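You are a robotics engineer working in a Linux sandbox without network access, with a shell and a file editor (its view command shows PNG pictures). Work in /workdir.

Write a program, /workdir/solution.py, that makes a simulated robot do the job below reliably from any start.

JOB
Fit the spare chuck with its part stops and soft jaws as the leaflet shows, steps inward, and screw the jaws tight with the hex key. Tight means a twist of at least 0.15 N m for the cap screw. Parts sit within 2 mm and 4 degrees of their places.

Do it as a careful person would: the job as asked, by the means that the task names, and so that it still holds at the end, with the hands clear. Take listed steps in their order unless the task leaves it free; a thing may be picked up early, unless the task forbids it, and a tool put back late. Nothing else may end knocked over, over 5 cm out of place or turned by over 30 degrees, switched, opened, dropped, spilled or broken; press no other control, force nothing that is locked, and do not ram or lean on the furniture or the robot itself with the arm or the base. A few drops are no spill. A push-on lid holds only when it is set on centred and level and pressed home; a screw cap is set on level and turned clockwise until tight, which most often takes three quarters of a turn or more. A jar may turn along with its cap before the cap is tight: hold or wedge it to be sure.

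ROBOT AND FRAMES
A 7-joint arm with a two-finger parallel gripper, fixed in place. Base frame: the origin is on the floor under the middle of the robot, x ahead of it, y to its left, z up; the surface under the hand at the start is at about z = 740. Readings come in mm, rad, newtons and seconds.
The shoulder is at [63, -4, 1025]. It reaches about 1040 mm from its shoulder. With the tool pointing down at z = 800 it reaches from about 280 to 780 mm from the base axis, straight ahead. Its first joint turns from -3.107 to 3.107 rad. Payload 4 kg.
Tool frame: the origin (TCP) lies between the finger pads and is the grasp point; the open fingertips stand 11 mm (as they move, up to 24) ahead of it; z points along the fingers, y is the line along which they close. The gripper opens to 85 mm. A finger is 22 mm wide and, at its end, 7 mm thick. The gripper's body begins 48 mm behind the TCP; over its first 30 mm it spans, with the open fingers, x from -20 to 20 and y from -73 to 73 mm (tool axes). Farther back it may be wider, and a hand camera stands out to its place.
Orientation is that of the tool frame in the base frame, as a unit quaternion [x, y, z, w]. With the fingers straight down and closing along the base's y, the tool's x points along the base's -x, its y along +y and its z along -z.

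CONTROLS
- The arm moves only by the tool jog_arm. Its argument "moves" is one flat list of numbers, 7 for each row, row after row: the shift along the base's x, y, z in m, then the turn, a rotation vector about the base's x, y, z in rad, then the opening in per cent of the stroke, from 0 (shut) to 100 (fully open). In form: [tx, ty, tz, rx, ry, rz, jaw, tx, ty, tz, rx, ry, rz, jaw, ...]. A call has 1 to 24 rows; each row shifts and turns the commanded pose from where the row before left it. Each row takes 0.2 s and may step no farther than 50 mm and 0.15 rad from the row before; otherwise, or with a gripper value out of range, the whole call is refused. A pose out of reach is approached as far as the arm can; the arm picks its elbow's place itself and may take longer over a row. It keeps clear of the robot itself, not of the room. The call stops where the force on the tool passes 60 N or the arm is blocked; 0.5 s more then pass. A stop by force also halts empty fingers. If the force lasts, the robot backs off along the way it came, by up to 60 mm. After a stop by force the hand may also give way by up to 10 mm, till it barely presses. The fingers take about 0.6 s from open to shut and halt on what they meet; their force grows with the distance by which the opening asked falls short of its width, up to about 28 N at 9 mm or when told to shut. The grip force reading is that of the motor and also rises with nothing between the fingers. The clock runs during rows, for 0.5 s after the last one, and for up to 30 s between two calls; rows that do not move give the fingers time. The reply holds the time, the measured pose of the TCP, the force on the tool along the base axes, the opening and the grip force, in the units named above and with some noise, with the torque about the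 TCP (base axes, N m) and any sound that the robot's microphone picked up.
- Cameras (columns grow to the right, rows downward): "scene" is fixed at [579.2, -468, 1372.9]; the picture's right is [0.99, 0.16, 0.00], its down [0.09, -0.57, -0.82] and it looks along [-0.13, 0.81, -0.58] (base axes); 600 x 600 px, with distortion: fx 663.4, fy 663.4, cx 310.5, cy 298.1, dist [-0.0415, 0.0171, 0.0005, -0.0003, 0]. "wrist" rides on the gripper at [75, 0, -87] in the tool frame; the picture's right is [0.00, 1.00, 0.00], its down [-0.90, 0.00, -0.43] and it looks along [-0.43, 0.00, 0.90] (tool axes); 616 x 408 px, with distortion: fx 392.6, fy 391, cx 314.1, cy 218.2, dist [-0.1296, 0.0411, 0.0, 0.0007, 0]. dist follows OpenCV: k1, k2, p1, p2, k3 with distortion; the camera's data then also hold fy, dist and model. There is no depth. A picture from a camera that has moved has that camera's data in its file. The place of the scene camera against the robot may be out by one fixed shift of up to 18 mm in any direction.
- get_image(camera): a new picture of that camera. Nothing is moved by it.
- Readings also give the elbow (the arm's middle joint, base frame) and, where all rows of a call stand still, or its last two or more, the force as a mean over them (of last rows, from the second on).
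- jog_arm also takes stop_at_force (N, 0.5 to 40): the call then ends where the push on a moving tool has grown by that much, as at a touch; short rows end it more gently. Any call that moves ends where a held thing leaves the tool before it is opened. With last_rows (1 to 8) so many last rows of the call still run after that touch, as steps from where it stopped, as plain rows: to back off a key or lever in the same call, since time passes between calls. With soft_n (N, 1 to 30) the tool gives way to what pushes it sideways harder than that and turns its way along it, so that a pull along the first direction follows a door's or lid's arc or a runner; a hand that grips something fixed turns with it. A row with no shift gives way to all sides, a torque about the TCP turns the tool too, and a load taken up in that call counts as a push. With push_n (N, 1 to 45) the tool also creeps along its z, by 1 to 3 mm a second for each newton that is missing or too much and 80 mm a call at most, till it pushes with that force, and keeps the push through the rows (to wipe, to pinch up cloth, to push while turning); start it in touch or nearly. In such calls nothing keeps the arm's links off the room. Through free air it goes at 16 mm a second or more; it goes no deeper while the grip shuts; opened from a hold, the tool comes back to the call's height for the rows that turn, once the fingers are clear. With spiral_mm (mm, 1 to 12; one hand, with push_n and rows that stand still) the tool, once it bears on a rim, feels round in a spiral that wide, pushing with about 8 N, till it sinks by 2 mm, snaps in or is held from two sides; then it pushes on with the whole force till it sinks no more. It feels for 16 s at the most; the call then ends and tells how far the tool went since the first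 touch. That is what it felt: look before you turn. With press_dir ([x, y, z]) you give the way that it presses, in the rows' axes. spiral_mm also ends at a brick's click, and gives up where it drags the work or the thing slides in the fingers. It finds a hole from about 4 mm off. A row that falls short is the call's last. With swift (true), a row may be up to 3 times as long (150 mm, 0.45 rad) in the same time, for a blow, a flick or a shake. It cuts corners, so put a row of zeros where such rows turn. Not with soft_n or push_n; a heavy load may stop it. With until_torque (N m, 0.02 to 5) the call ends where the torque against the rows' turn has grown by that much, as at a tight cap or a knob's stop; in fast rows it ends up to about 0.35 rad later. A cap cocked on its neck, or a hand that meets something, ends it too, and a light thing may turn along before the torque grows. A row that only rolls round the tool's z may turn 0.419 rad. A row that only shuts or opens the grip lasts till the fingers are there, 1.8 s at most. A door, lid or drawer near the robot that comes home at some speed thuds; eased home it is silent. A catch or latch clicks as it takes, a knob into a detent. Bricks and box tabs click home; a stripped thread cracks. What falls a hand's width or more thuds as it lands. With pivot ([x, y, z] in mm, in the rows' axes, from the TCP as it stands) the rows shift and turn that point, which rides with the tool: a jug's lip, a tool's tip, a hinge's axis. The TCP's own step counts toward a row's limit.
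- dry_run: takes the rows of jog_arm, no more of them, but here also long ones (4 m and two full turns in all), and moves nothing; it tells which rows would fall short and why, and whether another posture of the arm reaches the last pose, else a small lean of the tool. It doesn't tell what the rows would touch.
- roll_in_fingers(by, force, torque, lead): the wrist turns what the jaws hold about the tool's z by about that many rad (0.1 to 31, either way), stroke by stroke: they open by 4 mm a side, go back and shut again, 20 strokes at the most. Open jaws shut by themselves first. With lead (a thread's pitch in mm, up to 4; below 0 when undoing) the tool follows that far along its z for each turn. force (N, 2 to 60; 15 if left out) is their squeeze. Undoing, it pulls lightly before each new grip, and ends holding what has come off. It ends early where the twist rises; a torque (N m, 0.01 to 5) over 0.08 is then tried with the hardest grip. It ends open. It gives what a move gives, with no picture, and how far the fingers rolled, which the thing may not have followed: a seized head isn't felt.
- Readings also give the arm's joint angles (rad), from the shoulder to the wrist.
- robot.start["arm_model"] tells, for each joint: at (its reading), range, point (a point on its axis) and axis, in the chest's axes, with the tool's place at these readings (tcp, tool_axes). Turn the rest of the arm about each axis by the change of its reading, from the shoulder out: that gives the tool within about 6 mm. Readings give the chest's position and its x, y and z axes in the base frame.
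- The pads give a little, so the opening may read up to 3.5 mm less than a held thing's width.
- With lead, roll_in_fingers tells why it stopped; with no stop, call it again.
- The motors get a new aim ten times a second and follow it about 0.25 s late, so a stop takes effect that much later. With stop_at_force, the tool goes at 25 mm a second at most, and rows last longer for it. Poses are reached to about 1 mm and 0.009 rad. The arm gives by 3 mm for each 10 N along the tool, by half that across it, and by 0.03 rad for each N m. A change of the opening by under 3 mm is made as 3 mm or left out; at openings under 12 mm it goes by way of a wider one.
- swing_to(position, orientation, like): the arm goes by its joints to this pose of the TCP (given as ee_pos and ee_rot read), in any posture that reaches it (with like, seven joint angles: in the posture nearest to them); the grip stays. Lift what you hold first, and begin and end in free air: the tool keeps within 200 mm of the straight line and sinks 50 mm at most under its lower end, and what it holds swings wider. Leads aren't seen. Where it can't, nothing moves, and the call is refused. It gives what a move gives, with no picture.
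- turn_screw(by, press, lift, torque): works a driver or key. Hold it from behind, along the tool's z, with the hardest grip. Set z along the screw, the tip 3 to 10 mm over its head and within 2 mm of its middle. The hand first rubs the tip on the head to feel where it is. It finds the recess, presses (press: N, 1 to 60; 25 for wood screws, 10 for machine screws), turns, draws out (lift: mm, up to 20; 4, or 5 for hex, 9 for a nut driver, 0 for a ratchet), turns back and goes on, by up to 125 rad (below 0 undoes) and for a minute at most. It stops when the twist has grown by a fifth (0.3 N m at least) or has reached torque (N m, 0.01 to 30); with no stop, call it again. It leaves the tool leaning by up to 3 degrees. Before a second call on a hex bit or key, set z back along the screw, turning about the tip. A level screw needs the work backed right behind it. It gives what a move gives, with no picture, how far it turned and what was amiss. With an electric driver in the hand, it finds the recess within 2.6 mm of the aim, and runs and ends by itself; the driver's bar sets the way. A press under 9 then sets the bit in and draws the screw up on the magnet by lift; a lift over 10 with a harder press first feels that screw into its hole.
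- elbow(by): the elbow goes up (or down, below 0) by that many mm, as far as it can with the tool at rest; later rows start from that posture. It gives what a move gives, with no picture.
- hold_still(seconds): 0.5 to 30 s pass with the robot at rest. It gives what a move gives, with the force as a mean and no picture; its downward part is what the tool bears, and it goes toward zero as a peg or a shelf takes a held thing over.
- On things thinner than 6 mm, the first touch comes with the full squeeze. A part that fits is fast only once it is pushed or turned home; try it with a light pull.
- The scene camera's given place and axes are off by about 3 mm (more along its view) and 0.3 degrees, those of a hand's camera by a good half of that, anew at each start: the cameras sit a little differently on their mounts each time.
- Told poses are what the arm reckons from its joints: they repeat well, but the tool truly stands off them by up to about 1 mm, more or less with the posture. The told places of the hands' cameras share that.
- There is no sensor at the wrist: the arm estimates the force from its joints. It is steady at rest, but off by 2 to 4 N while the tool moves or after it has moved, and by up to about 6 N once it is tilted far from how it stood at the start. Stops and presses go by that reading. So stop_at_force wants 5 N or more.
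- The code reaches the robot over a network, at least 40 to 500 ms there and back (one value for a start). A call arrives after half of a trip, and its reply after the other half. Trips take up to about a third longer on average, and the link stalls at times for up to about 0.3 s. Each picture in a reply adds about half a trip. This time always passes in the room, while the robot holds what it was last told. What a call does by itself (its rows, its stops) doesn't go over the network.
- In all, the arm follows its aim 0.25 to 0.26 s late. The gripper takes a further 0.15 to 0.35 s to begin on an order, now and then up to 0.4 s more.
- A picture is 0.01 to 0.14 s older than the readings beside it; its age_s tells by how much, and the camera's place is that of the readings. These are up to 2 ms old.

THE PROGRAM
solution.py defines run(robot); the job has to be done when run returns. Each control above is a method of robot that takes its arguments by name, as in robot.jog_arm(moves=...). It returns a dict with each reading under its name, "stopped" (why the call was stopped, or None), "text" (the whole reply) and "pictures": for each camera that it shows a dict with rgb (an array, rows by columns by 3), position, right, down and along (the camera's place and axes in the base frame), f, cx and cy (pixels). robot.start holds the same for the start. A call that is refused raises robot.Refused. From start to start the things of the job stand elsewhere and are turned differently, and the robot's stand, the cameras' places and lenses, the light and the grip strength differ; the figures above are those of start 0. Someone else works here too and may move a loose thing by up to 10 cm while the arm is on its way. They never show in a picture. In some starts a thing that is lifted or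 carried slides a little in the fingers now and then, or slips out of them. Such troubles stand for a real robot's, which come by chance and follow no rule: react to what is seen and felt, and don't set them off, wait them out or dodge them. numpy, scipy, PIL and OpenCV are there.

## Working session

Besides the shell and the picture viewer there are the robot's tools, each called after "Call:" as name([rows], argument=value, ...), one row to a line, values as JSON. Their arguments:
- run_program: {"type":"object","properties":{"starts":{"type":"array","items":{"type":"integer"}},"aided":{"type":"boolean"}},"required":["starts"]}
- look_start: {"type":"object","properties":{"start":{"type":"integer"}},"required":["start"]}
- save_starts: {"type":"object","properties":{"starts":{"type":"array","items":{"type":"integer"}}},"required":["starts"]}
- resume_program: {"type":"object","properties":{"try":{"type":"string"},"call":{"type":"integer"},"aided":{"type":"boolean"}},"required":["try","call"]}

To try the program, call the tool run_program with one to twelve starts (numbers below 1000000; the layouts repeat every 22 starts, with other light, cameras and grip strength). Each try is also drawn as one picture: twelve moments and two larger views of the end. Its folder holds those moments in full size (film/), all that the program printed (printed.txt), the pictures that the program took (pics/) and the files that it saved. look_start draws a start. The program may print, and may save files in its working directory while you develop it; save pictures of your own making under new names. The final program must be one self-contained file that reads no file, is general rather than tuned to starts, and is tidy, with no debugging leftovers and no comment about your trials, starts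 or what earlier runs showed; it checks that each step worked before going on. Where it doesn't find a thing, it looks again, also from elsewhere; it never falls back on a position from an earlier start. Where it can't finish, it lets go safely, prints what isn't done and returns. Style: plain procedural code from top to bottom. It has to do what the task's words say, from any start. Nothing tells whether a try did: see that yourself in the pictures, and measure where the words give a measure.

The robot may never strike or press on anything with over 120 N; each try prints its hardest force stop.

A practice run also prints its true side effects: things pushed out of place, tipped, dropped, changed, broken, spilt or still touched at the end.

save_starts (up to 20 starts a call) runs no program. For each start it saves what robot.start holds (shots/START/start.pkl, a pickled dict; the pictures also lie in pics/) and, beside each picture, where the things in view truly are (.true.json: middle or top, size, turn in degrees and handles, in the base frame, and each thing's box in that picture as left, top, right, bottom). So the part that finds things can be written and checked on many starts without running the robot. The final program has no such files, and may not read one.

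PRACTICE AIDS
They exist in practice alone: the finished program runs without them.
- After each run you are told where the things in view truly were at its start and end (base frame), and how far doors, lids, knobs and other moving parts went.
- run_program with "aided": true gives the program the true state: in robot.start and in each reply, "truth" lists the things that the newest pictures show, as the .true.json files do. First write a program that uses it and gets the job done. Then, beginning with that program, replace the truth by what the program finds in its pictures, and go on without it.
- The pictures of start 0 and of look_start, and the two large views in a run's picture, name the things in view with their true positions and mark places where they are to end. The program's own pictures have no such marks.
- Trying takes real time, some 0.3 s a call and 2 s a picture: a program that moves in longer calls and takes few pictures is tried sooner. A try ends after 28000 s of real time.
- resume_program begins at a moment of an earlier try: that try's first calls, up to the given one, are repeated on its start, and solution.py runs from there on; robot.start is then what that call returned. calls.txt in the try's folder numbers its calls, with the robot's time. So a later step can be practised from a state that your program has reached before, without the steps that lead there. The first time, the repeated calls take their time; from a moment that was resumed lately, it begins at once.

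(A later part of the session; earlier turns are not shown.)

Call:
run_program(starts=[1,15,0,13,2,3,4,6], aided=true)

```text
start 1: the program ran to its end; ended at 1297 s after 732 calls; force stops 0; side effects: none; picture: runs/025_start1/film.png
truly, at the start (base frame, mm): part stop middle [449.0, 71.0, 760.0], turned 45.0 degrees; soft jaw middle [605.0, 267.0, 755.0], turned 123.0 degrees; part stop middle [528.0, 433.0, 760.0], turned -66.0 degrees; soft jaw middle [389.0, 360.0, 755.0], turned 54.0 degrees; part stop middle [509.0, 380.0, 760.0], turned 175.0 degrees; soft jaw middle [528.0, 5.0, 755.0], turned 171.0 degrees; cap screw middle [590.0, -39.0, 745.0], turned 166.0 degrees; cap screw middle [643.0, -83.0, 745.0], turned -72.0 degrees; cap screw middle [722.0, -142.0, 745.0], turned -10.0 degrees; stop block middle [474.0, 191.0, 751.0], turned -45.0 degrees
truly, at the end (base frame, mm): soft jaw middle [752.0, 115.0, 822.0], turned 45.0 degrees; soft jaw middle [728.0, 27.0, 822.0], turned -75.0 degrees; part stop middle [748.0, 69.0, 808.0], turned -140.0 degrees; soft jaw middle [663.0, 92.0, 822.0], turned 165.0 degrees; cap screw middle [751.0, 115.0, 826.0], turned 115.0 degrees; stop block middle [474.0, 191.0, 751.0], turned -45.0 degrees; hex key middle [563.0, 191.0, 748.0], turned 49.0 degrees
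trouble: the key does not go in
trouble: the key is not where it was
trouble: the key or its block is missing
trouble: the key or its block is missing
trouble: the key or its block is missing
trouble: the key or its block is missing
trouble: the key or its block is missing
Traceback (most recent call last):
  File "solution.py", line 1572, in run
    persist(job, tighten_screws)
    ~~~~~~~^^^^^^^^^^^^^^^^^^^^^
  File "solution.py", line 1399, in persist
    raise RuntimeError('too many troubles')
RuntimeError: too many troubles

start 15: the program ran to its end; ended at 2051 s after 1223 calls; force stops 0; side effects: none; picture: runs/025_start15/film.png
truly, at the start (base frame, mm): part stop middle [282.0, 744.0, 760.0], turned -21.0 degrees; soft jaw middle [-19.0, 591.0, 755.0], turned 104.0 degrees; part stop middle [149.0, 615.0, 760.0], turned 100.0 degrees; soft jaw middle [309.0, 437.0, 755.0], turned -105.0 degrees; part stop middle [144.0, 569.0, 760.0], turned 114.0 degrees; soft jaw middle [22.0, 710.0, 755.0], turned 109.0 degrees; cap screw middle [382.0, 473.0, 745.0], turned -89.0 degrees; cap screw middle [476.0, 466.0, 745.0], turned -130.0 degrees; cap screw middle [310.0, 511.0, 745.0], turned -123.0 degrees; stop block middle [50.0, 520.0, 751.0], turned 0.0 degrees
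truly, at the end (base frame, mm): part stop middle [330.0, 628.0, 808.0], turned 24.0 degrees; soft jaw middle [254.0, 584.0, 822.0], turned -150.0 degrees; part stop middle [270.0, 628.0, 808.0], turned 54.0 degrees; soft jaw middle [346.0, 584.0, 822.0], turned -30.0 degrees; part stop middle [300.0, 575.0, 808.0], turned -9.0 degrees; soft jaw middle [300.0, 663.0, 822.0], turned 90.0 degrees; cap screw middle [255.0, 584.0, 818.0], turned -125.0 degrees; cap screw middle [345.0, 584.0, 818.0], turned -99.0 degrees; cap screw middle [300.0, 662.0, 818.0], turned -114.0 degrees; hex key middle [500.0, 628.0, 793.0], turned -3.0 degrees; key block middle [500.0, 628.0, 763.0], turned -3.0 degrees; leaflet middle [344.0, 899.0, 873.0], turned 1.0 degrees; stop block middle [50.0, 520.0, 751.0], turned 0.0 degrees; screw block middle [549.0, 519.0, 753.0], turned 1.0 degrees
trouble: the jaw slipped
trouble: the key has shifted in the fingers
done 2050.6 cpu 63.887111787

start 0: the program ran to its end; ended at 1349 s after 633 calls; force stops 0; side effects: none; picture: runs/025_start0/film.png
truly, at the start (base frame, mm): part stop middle [428.0, 301.0, 760.0], turned -2.0 degrees; soft jaw middle [418.0, 507.0, 755.0], turned -5.0 degrees; part stop middle [461.0, 181.0, 760.0], turned 134.0 degrees; soft jaw middle [305.0, 325.0, 755.0], turned 65.0 degrees; part stop middle [488.0, 407.0, 760.0], turned 87.0 degrees; soft jaw middle [622.0, 421.0, 755.0], turned 132.0 degrees; cap screw middle [572.0, 44.0, 745.0], turned -33.0 degrees; cap screw middle [720.0, 164.0, 745.0], turned 86.0 degrees; cap screw middle [489.0, 213.0, 745.0], turned -165.0 degrees; stop block middle [332.0, 403.0, 751.0], turned -45.0 degrees; hex key middle [782.0,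 270.0, 793.0], turned -33.0 degrees; key block middle [782.0, 270.0, 763.0], turned -33.0 degrees
truly, at the end (base frame, mm): part stop middle [606.0, 281.0, 808.0], turned -16.0 degrees; soft jaw middle [522.0, 304.0, 822.0], turned 165.0 degrees; part stop middle [548.0, 265.0, 808.0], turned -124.0 degrees; soft jaw middle [610.0, 327.0, 822.0], turned 45.0 degrees; part stop middle [564.0, 324.0, 808.0], turned 42.0 degrees; soft jaw middle [587.0, 239.0, 822.0], turned -75.0 degrees; cap screw middle [609.0, 327.0, 826.0], turned 118.0 degrees; cap screw middle [522.0, 303.0, 826.0], turned -87.0 degrees; cap screw middle [586.0, 240.0, 826.0], turned -92.0 degrees; stop block middle [332.0, 403.0, 751.0], turned -45.0 degrees
trouble: the jaw slipped
trouble: the key slipped
trouble: the key or its block is missing
trouble: the key or its block is missing
trouble: the key or its block is missing
trouble: the key or its block is missing
trouble: the key or its block is missing
trouble: the key or its block is missing
Traceback (most recent call last):
  File "solution.py", line 1572, in run
    persist(job, tighten_screws)
    ~~~~~~~^^^^^^^^^^^^^^^^^^^^^
  File "solution.py", line 1399, in persist
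    raise RuntimeError('too many troubles')
RuntimeError: too many troubles

start 13: the program ran to its end; ended at 407 s after 161 calls; force stops 0; side effects: none; picture: runs/025_start13/film.png
truly, at the start (base frame, mm): part stop middle [601.0, 270.0, 760.0], turned 177.0 degrees; soft jaw middle [603.0, 547.0, 755.0], turned 108.0 degrees; part stop middle [489.0, 229.0, 760.0], turned 105.0 degrees; soft jaw middle [727.0, 525.0, 755.0], turned 75.0 degrees; part stop middle [680.0, 236.0, 772.0], turned 157.0 degrees; soft jaw middle [789.0, 338.0, 755.0], turned 124.0 degrees; cap screw middle [513.0, 117.0, 745.0], turned -160.0 degrees; cap screw middle [494.0, 182.0, 745.0], turned 180.0 degrees; cap screw middle [663.0, -191.0, 745.0], turned -75.0 degrees; screw block middle [570.0, -100.0, 753.0], turned -90.0 degrees; hex key middle [746.0, -106.0, 793.0], turned -65.0 degrees
truly, at the end (base frame, mm): part stop middle [612.0, 258.0, 752.0], turned 174.0 degrees; soft jaw middle [603.0, 547.0, 755.0], turned 108.0 degrees; soft jaw middle [727.0, 525.0, 755.0], turned 75.0 degrees; part stop middle [704.0, 235.0, 760.0], turned 87.0 degrees; soft jaw middle [789.0, 338.0, 755.0], turned 124.0 degrees; cap screw middle [513.0, 117.0, 745.0], turned -160.0 degrees; cap screw middle [494.0, 182.0, 745.0], turned 180.0 degrees; stop block middle [570.0, 400.0, 751.0], turned -90.0 degrees
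trouble: the stop slipped
trouble: the stop slipped
trouble: no way to grip the stop
trouble: no way to grip the stop
trouble: no way to grip the stop
trouble: no way to grip the stop
trouble: no way to grip the stop
Traceback (most recent call last):
  File "solution.py", line 1571, in run
    persist(job, fit_parts, kind)
    ~~~~~~~^^^^^^^^^^^^^^^^^^^^^^
  File "solution.py", line 1399, in persist
    raise RuntimeError('too many troubles')
RuntimeError: too many troubles

start 2: the program ran to its end; ended at 1946 s after 1114 calls; force stops 0; side effects: none; picture: runs/025_start2/film.png
truly, at the start (base frame, mm): part stop middle [665.0, -266.0, 760.0], turned 50.0 degrees; soft jaw middle [537.0, -95.0, 755.0], turned 172.0 degrees; part stop middle [623.0, -356.0, 760.0], turned -96.0 degrees; soft jaw middle [449.0, -213.0, 755.0], turned 44.0 degrees; part stop middle [689.0, -369.0, 760.0], turned 82.0 degrees; soft jaw middle [565.0, -331.0, 755.0], turned -48.0 degrees; cap screw middle [107.0, -699.0, 745.0], turned -20.0 degrees; cap screw middle [383.0, -513.0, 761.0], turned 171.0 degrees; cap screw middle [250.0, -583.0, 745.0], turned 4.0 degrees; hex key middle [378.0, -623.0, 793.0], turned -123.0 degrees; screw block middle [191.0, -544.0, 753.0], turned -135.0 degrees; stop block middle [544.0, -191.0, 751.0], turned -135.0 degrees; key block middle [378.0, -623.0, 763.0], turned -123.0 degrees
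truly, at the end (base frame, mm): part stop middle [465.0, -422.0, 808.0], turned 21.0 degrees; soft jaw middle [380.0, -445.0, 822.0], turned -165.0 degrees; part stop middle [422.0, -465.0, 808.0], turned 144.0 degrees; soft jaw middle [469.0, -468.0, 822.0], turned -45.0 degrees; part stop middle [407.0, -407.0, 808.0], turned 21.0 degrees; soft jaw middle [445.0, -380.0, 822.0], turned 74.0 degrees; cap screw middle [468.0, -468.0, 818.0], turned 153.0 degrees; cap screw middle [445.0, -381.0, 818.0], turned 157.0 degrees; cap screw middle [381.0, -445.0, 818.0], turned 132.0 degrees; hex key middle [377.0, -623.0, 793.0], turned -124.0 degrees; key block middle [378.0, -623.0, 763.0], turned -123.0 degrees; leaflet middle [654.0, -614.0, 873.0], turned -142.0 degrees; stop block middle [544.0, -191.0, 751.0], turned -135.0 degrees; screw block middle [191.0, -544.0, 753.0], turned -135.0 degrees
trouble: the stop is not where it was
done 1946.0 cpu 52.43432993

start 3: the program ran to its end; ended at 1835 s after 924 calls; force stops 0; side effects: none; picture: runs/025_start3/film.png
truly, at the start (base frame, mm): part stop middle [314.0, 630.0, 760.0], turned -102.0 degrees; soft jaw middle [255.0, 589.0, 755.0], turned -135.0 degrees; part stop middle [241.0, 754.0, 760.0], turned -40.0 degrees; soft jaw middle [376.0, 592.0, 755.0], turned -30.0 degrees; part stop middle [216.0, 456.0, 760.0], turned 32.0 degrees; soft jaw middle [140.0, 398.0, 755.0], turned -114.0 degrees; cap screw middle [578.0, 150.0, 745.0], turned -88.0 degrees; cap screw middle [368.0, 248.0, 745.0], turned -13.0 degrees; cap screw middle [482.0, 272.0, 745.0], turned -66.0 degrees; stop block middle [120.0, 544.0, 751.0], turned -45.0 degrees
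truly, at the end (base frame, mm): part stop middle [336.0, 407.0, 808.0], turned -56.0 degrees; soft jaw middle [374.0, 380.0, 822.0], turned -75.0 degrees; part stop middle [395.0, 422.0, 808.0], turned -41.0 degrees; soft jaw middle [398.0, 469.0, 822.0], turned 45.0 degrees; part stop middle [351.0, 465.0, 808.0], turned 60.0 degrees; soft jaw middle [310.0, 445.0, 822.0], turned 165.0 degrees; cap screw middle [397.0, 468.0, 818.0], turned -67.0 degrees; cap screw middle [374.0, 381.0, 818.0], turned -81.0 degrees; cap screw middle [310.0, 445.0, 818.0], turned 134.0 degrees; stop block middle [120.0, 544.0, 751.0], turned -45.0 degrees; screw block middle [474.0, 191.0, 753.0], turned -45.0 degrees; leaflet middle [639.0, 592.0, 873.0], turned -38.0 degrees; key block middle [618.0, 323.0, 763.0], turned -15.0 degrees
done 1834.7 cpu 45.941920389

start 4: the program ran to its end; ended at 960 s after 455 calls; force stops 0; side effects: none; picture: runs/025_start4/film.png
truly, at the start (base frame, mm): part stop middle [378.0, 530.0, 760.0], turned 166.0 degrees; soft jaw middle [323.0, 468.0, 755.0], turned 159.0 degrees; part stop middle [253.0, 558.0, 760.0], turned -66.0 degrees; soft jaw middle [336.0, 291.0, 755.0], turned 58.0 degrees; part stop middle [191.0, 465.0, 760.0], turned 121.0 degrees; soft jaw middle [379.0, 211.0, 755.0], turned -171.0 degrees; cap screw middle [617.0, 105.0, 745.0], turned -112.0 degrees; cap screw middle [560.0, 176.0, 745.0], turned 62.0 degrees; cap screw middle [620.0, -44.0, 745.0], turned -108.0 degrees; screw block middle [615.0, 50.0, 753.0], turned -45.0 degrees; hex key middle [721.0, 179.0, 793.0], turned -76.0 degrees; key block middle [721.0, 179.0, 763.0], turned -76.0 degrees
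truly, at the end (base frame, mm): part stop middle [477.0, 265.0, 808.0], turned -132.0 degrees; soft jaw middle [451.0, 304.0, 822.0], turned 165.0 degrees; part stop middle [493.0, 324.0, 808.0], turned 30.0 degrees; soft jaw middle [540.0, 327.0, 822.0], turned 45.0 degrees; part stop middle [536.0, 281.0, 808.0], turned -138.0 degrees; soft jaw middle [516.0, 239.0, 822.0], turned -75.0 degrees; cap screw middle [503.0, 313.0, 806.0], turned 161.0 degrees; cap screw middle [452.0, 303.0, 826.0], turned -29.0 degrees; cap screw middle [539.0, 327.0, 826.0], turned 148.0 degrees; stop block middle [262.0, 403.0, 751.0], turned -45.0 degrees
trouble: the stop slipped
trouble: the stop slipped
trouble: the screw slipped
trouble: no way to grip the screw
trouble: no way to grip the screw
trouble: no way to grip the screw
trouble: no way to grip the screw
trouble: no way to grip the screw
trouble: no way to grip the screw
Traceback (most recent call last):
  File "solution.py", line 1571, in run
    persist(job, fit_parts, kind)
    ~~~~~~~^^^^^^^^^^^^^^^^^^^^^^
  File "solution.py", line 1399, in persist
    raise RuntimeError('too many troubles')
RuntimeError: too many troubles

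start 6: the program ran to its end; ended at 1871 s after 1100 calls; force stops 0; side effects: none; picture: runs/025_start6/film.png
truly, at the start (base frame, mm): part stop middle [539.0, -101.0, 760.0], turned -138.0 degrees; soft jaw middle [703.0, 166.0, 755.0], turned 69.0 degrees; part stop middle [619.0, 248.0, 760.0], turned -175.0 degrees; soft jaw middle [497.0, 45.0, 755.0], turned 103.0 degrees; part stop middle [477.0, 211.0, 760.0], turned -48.0 degrees; soft jaw middle [693.0, 264.0, 755.0], turned -6.0 degrees; cap screw middle [700.0, -189.0, 745.0], turned 79.0 degrees; cap screw middle [530.0, -34.0, 745.0], turned -170.0 degrees; cap screw middle [464.0, -137.0, 745.0], turned 165.0 degrees; screw block middle [570.0, -250.0, 753.0], turned -90.0 degrees
truly, at the end (base frame, mm): part stop middle [625.0, 0.0, 808.0], turned -78.0 degrees; soft jaw middle [633.0, -46.0, 822.0], turned -120.0 degrees; part stop middle [678.0, 30.0, 808.0], turned 4.0 degrees; soft jaw middle [633.0, 46.0, 822.0], turned 121.0 degrees; part stop middle [678.0, -30.0, 808.0], turned 41.0 degrees; soft jaw middle [713.0, 0.0, 822.0], turned 0.0 degrees; cap screw middle [634.0, -45.0, 818.0], turned -154.0 degrees; cap screw middle [634.0, 45.0, 818.0], turned 106.0 degrees; cap screw middle [712.0, 0.0, 818.0], turned 56.0 degrees; leaflet middle [935.0, 78.0, 873.0], turned -86.0 degrees; stop block middle [570.0, 250.0, 751.0], turned -90.0 degrees; screw block middle [570.0, -250.0, 753.0], turned -90.0 degrees; hex key middle [810.0, -285.0, 793.0], turned -53.0 degrees; key block middle [810.0, -284.0, 763.0], turned -52.0 degrees
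done 1870.9 cpu 42.937909429
```

```bash
cd /workdir; ls; wc -l dev/*; cat mk.sh; cat dev/p0_head.py dev/p1_geometry.py
```

```text
__pycache__
data
dev
lg.sh
mk.sh
pics
runs
shots
solution.py
start0
tmp
   56 dev/base.py
   27 dev/kin0.py
   12 dev/p0_head.py
  190 dev/p1_geometry.py
  318 dev/p2_vision.py
  159 dev/p3_find.py
  208 dev/p4_arm.py
   72 dev/p5_survey.py
  178 dev/p6_plan.py
  262 dev/p7_handle.py
   92 dev/p8_screw.py
   86 dev/p9_job.py
   31 dev/vis.py
   52 dev/z_debug.py
 1743 total
#!/bin/sh
cat dev/p*_*.py dev/z_debug.py $1 > solution.py; python -m py_compile solution.py
"""Fit the spare chuck: part stops, soft jaws (steps inward), cap screws, then tighten with the hex key.

Lengths are in mm and angles in rad. A pose is a 4 x 4 matrix in the base frame. A thing is a dict
with its kind and its pose T. The dict `job` carries the robot and all that is known of the table.
"""
from functools import lru_cache

import cv2
import numpy as np
from scipy.optimize import linear_sum_assignment
from scipy.spatial.transform import Rotation


# ---------------------------------------------------------------- geometry

UP = np.array([0.0, 0.0, 1.0])
FLAT = np.array([1.0, 1.0, 0.0])


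def unit(v):
    return v / np.maximum(np.linalg.norm(v, axis=-1, keepdims=True), 1e-9)


def wrap(a):
    return (a + np.pi) % (2 * np.pi) - np.pi


def ramp(x, low, high):
    return np.clip((x - low) / (high - low), 0, 1)


def heading(a):
    return np.array([np.cos(a), np.sin(a), 0.0])


def bearing(v):
    return np.arctan2(v[1], v[0])


def rot_y(a):
    c, s = np.cos(a), np.sin(a)
    return np.array([[c, 0, s], [0, 1.0, 0], [-s, 0, c]])


def rot_z(a):
    c, s = np.cos(a), np.sin(a)
    return np.array([[c, -s, 0], [s, c, 0], [0, 0, 1.0]])


def rot(vector):
    return cv2.Rodrigues(np.array(vector, float))[0]


def rot_vector(R):
    return Rotation.from_matrix(R).as_rotvec()


def turn_between(a, b):
    return rot_vector(b[:3, :3] @ a[:3, :3].T)


def frame(p, R=np.eye(3)):
    T = np.eye(4)
    T[:3, :3], T[:3, 3] = R, p
    return T


def inverse(T):
    return frame(-T[:3, :3].T @ T[:3, 3], T[:3, :3].T)


def apply(T, points):
    return np.asarray(points, float) @ T[:3, :3].T + T[:3, 3]


def shifted(T, by):
    return frame(T[:3, 3] + by, T[:3, :3])


def backed(T, by):
    return shifted(T, -by * T[:3, 2])


def apart(a, b):
    """The level distance between two poses."""
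    return np.linalg.norm(a[:2, 3] - b[:2, 3])


def apart_in_space(a, b):
    return np.linalg.norm(a[:3, 3] - b[:3, 3])


def hand_axes(yaw, lean=0.0):
    """The tool pointing down with its x along yaw, its tip then swung toward that way by lean."""
    return rot_z(yaw) @ np.diag([1.0, -1.0, -1.0]) @ rot_y(lean)


def adjust(misses, spread, noise, start=0.0):
    """Robust least squares for small corrections that are expected within spread of zero."""
    spread = np.array(spread, float)
    x = start / spread
    slope = (np.array([misses(x * spread + step) for step in 0.01 * np.diag(spread)]) - misses(x * spread)).T * 100
    for _ in range(4):
        miss = misses(x * spread)
        weight = 0.15 / (noise ** 2 + miss ** 2)
        x -= np.linalg.solve(slope.T @ (weight[:, None] * slope) + np.eye(len(x)), slope.T @ (weight * miss) + x)
    return x * spread


# ---------------------------------------------------------------- shapes

# A shape's parts are (form, middle x y z, half size x y z). Stops, screws and the key have their
# origin at the tip, a jaw has its step toward -x, the chuck has its origin on its face.
BOX, ROD, ROUNDED = range(3)
SHAPES = {
    'stop': [(ROD, 0, 0, 6.5, 4.9, 4.9, 6.5), (ROD, 0, 0, 27, 7.9, 7.9, 14)],
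    'screw': [(ROD, 0, 0, 17.5, 3.7, 3.7, 17.5), (ROD, 0, 0, 39, 6.5, 6.5, 4)],
    'jaw': [(BOX, -21.5, 0, 10, 6.5, 13, 10), (BOX, 6.5, 0, 15, 21.5, 13, 15)],
    'key': [(ROD, 0, 0, 38, 3.4, 3.4, 38), (ROUNDED, 0, 0, 85.5, 34.4, 7.7, 9.5)],
    'key block': [(BOX, 0, 0, 23, 36, 36, 23)],
    'stop block': [(BOX, 0, 0, 11, 66, 20, 11)],
    'screw block': [(BOX, 0, 0, 13, 66, 20, 13)],
    'chuck': [(ROD, 0, 0, -24.5, 80, 80, 24.5), (BOX, 0, 0, -55, 85, 85, 6), (BOX, 0, 0, -54, 12, 108, 7)],
    'master jaw': [(BOX, 52.5, 0, 2.5, 26.5, 15, 2.5), (BOX, 35.5, 0, 7, 8.2, 3.7, 1.5), (BOX, 70, 0, 7, 3.7, 14, 1.5)],
    'leaflet': [(BOX, 50, 0, 152, 50, 212, 152)],
    'wall': [(BOX, 100, 0, 500, 100, 1500, 500)],
}
# How the corners of each form are cut back: not at all, by a chamfer, by a round.
INSETS = {BOX: np.zeros((1, 3)), ROD: np.array([[1, 1, 0], [0, 0, 1]]),
          ROUNDED: 4 - 4 * unit(np.array(list(np.ndindex(3, 3, 3)))[1:])}
CHUCK_HEIGHT = 61.0
THIRDS = [frame([0, 0, 0], rot_z(k * 2 * np.pi / 3)) for k in range(3)]


@lru_cache(maxsize=None)
def corners(part):
    """Points whose convex hull is that part."""
    turns = np.arange(24) * np.pi / 12
    ring = np.c_[np.cos(turns), np.sin(turns)] if part[0] == ROD else np.array([[1, 1], [-1, 1], [-1, -1], [1, -1]])
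    ends = np.vstack([np.c_[ring, np.full(len(ring), z)] for z in (-1, 1)])
    return (ends[:, None] * (part[4:] - INSETS[part[0]])).reshape(-1, 3) + part[1:4]


def all_corners(kind):
    return np.vstack([corners(part) for part in SHAPES[kind]])


def middle(thing):
    points = all_corners(thing['kind'])
    return apply(thing['T'], (points.min(0) + points.max(0)) / 2)


def solids(things):
    """The boxes and cylinders of these things, stacked for distance()."""
    poses = np.array([t['T'] @ frame(part[1:4]) for t in things for part in SHAPES[t['kind']]]).reshape(-1, 4, 4)
    parts = np.array([part for t in things for part in SHAPES[t['kind']]], float).reshape(-1, 7)
    return poses, parts[:, 0] == ROD, parts[:, 4:]


def distance(solid, points):
    """Each point's distance from the nearest solid, negative inside, 40 at the most."""
    poses, is_round, half = solid
    points = np.ascontiguousarray(points.T)
    extent = (np.abs(poses[:, :3, :3]) @ half[:, :, None])[..., 0]
    near = (np.maximum(points.min(1) - poses[:, :3, 3], poses[:, :3, 3] - points.max(1)) - extent).max(1) < 40
    nearest = np.full(points.shape[1], 40.0)
    for T, rod, (a, b, c) in zip(poses[near], is_round[near], half[near]):
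        x, y, z = np.abs(T[:3, :3].T @ (points - T[:3, 3:]))
        x, y, z = (np.sqrt(x * x + y * y) - a, -np.inf, z - c) if rod else (x - a, y - b, z - c)
        outside = np.sqrt(np.maximum(x, 0) ** 2 + np.maximum(y, 0) ** 2 + np.maximum(z, 0) ** 2)
        nearest = np.minimum(nearest, outside + np.minimum(np.maximum(np.maximum(x, y), z), 0))
    return nearest


@lru_cache(maxsize=None)
def skin(part, spacing):
    """Points all over the surface of a box or cylinder."""
    half = np.array(part[4:], float)
    grid = np.meshgrid(*[np.linspace(-1, 1, int(2 * h / spacing) + 2) for h in half])
    points = np.stack(grid, -1).reshape(-1, 3)
    points = points[np.abs(points).max(1) > 0.999]
    if part[0] == ROD:
        points[:, :2] = unit(points[:, :2]) * np.abs(points[:, :2]).max(1, keepdims=True)
    return points * half + part[1:4]


def finger_tip(opening):
    """How far the fingertips stand ahead of the TCP."""
    return np.sqrt(57.15 ** 2 - (opening / 2 - 5.8) ** 2) - 32.85


def finger_parts(opening):
    """The fingers and their links as boxes in the tool frame."""
    tip = finger_tip(opening)
    # half width, from and to outward of the pad's face, from and to behind the tip
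    boxes = [(11, 0, 7.6, 0, 38), (9, 7.5, 14.5, 9, 39), (12, 14, 22, 31, 44), (14, 14, 33, 42, 70 + tip), (19.5, 1, 14, 38, 70 + tip)]
    return [(BOX, 0, side * (opening + y0 + y1) / 2, tip - (z0 + z1) / 2, x, (y1 - y0) / 2, (z1 - z0) / 2)
            for side in (1, -1) for x, y0, y1, z0, z1 in boxes]


HAND_BODY = [(BOX, 0, 0, -68, 22, 48, 22), (ROD, 0, 0, -115, 44, 44, 35), (ROD, 0, 0, -255, 52, 52, 105),
             (BOX, -43, 0, -97, 14, 19, 26), (BOX, 79, 0, -94, 22, 17, 19), (BOX, 50, 0, -145, 35, 51, 38)]
```

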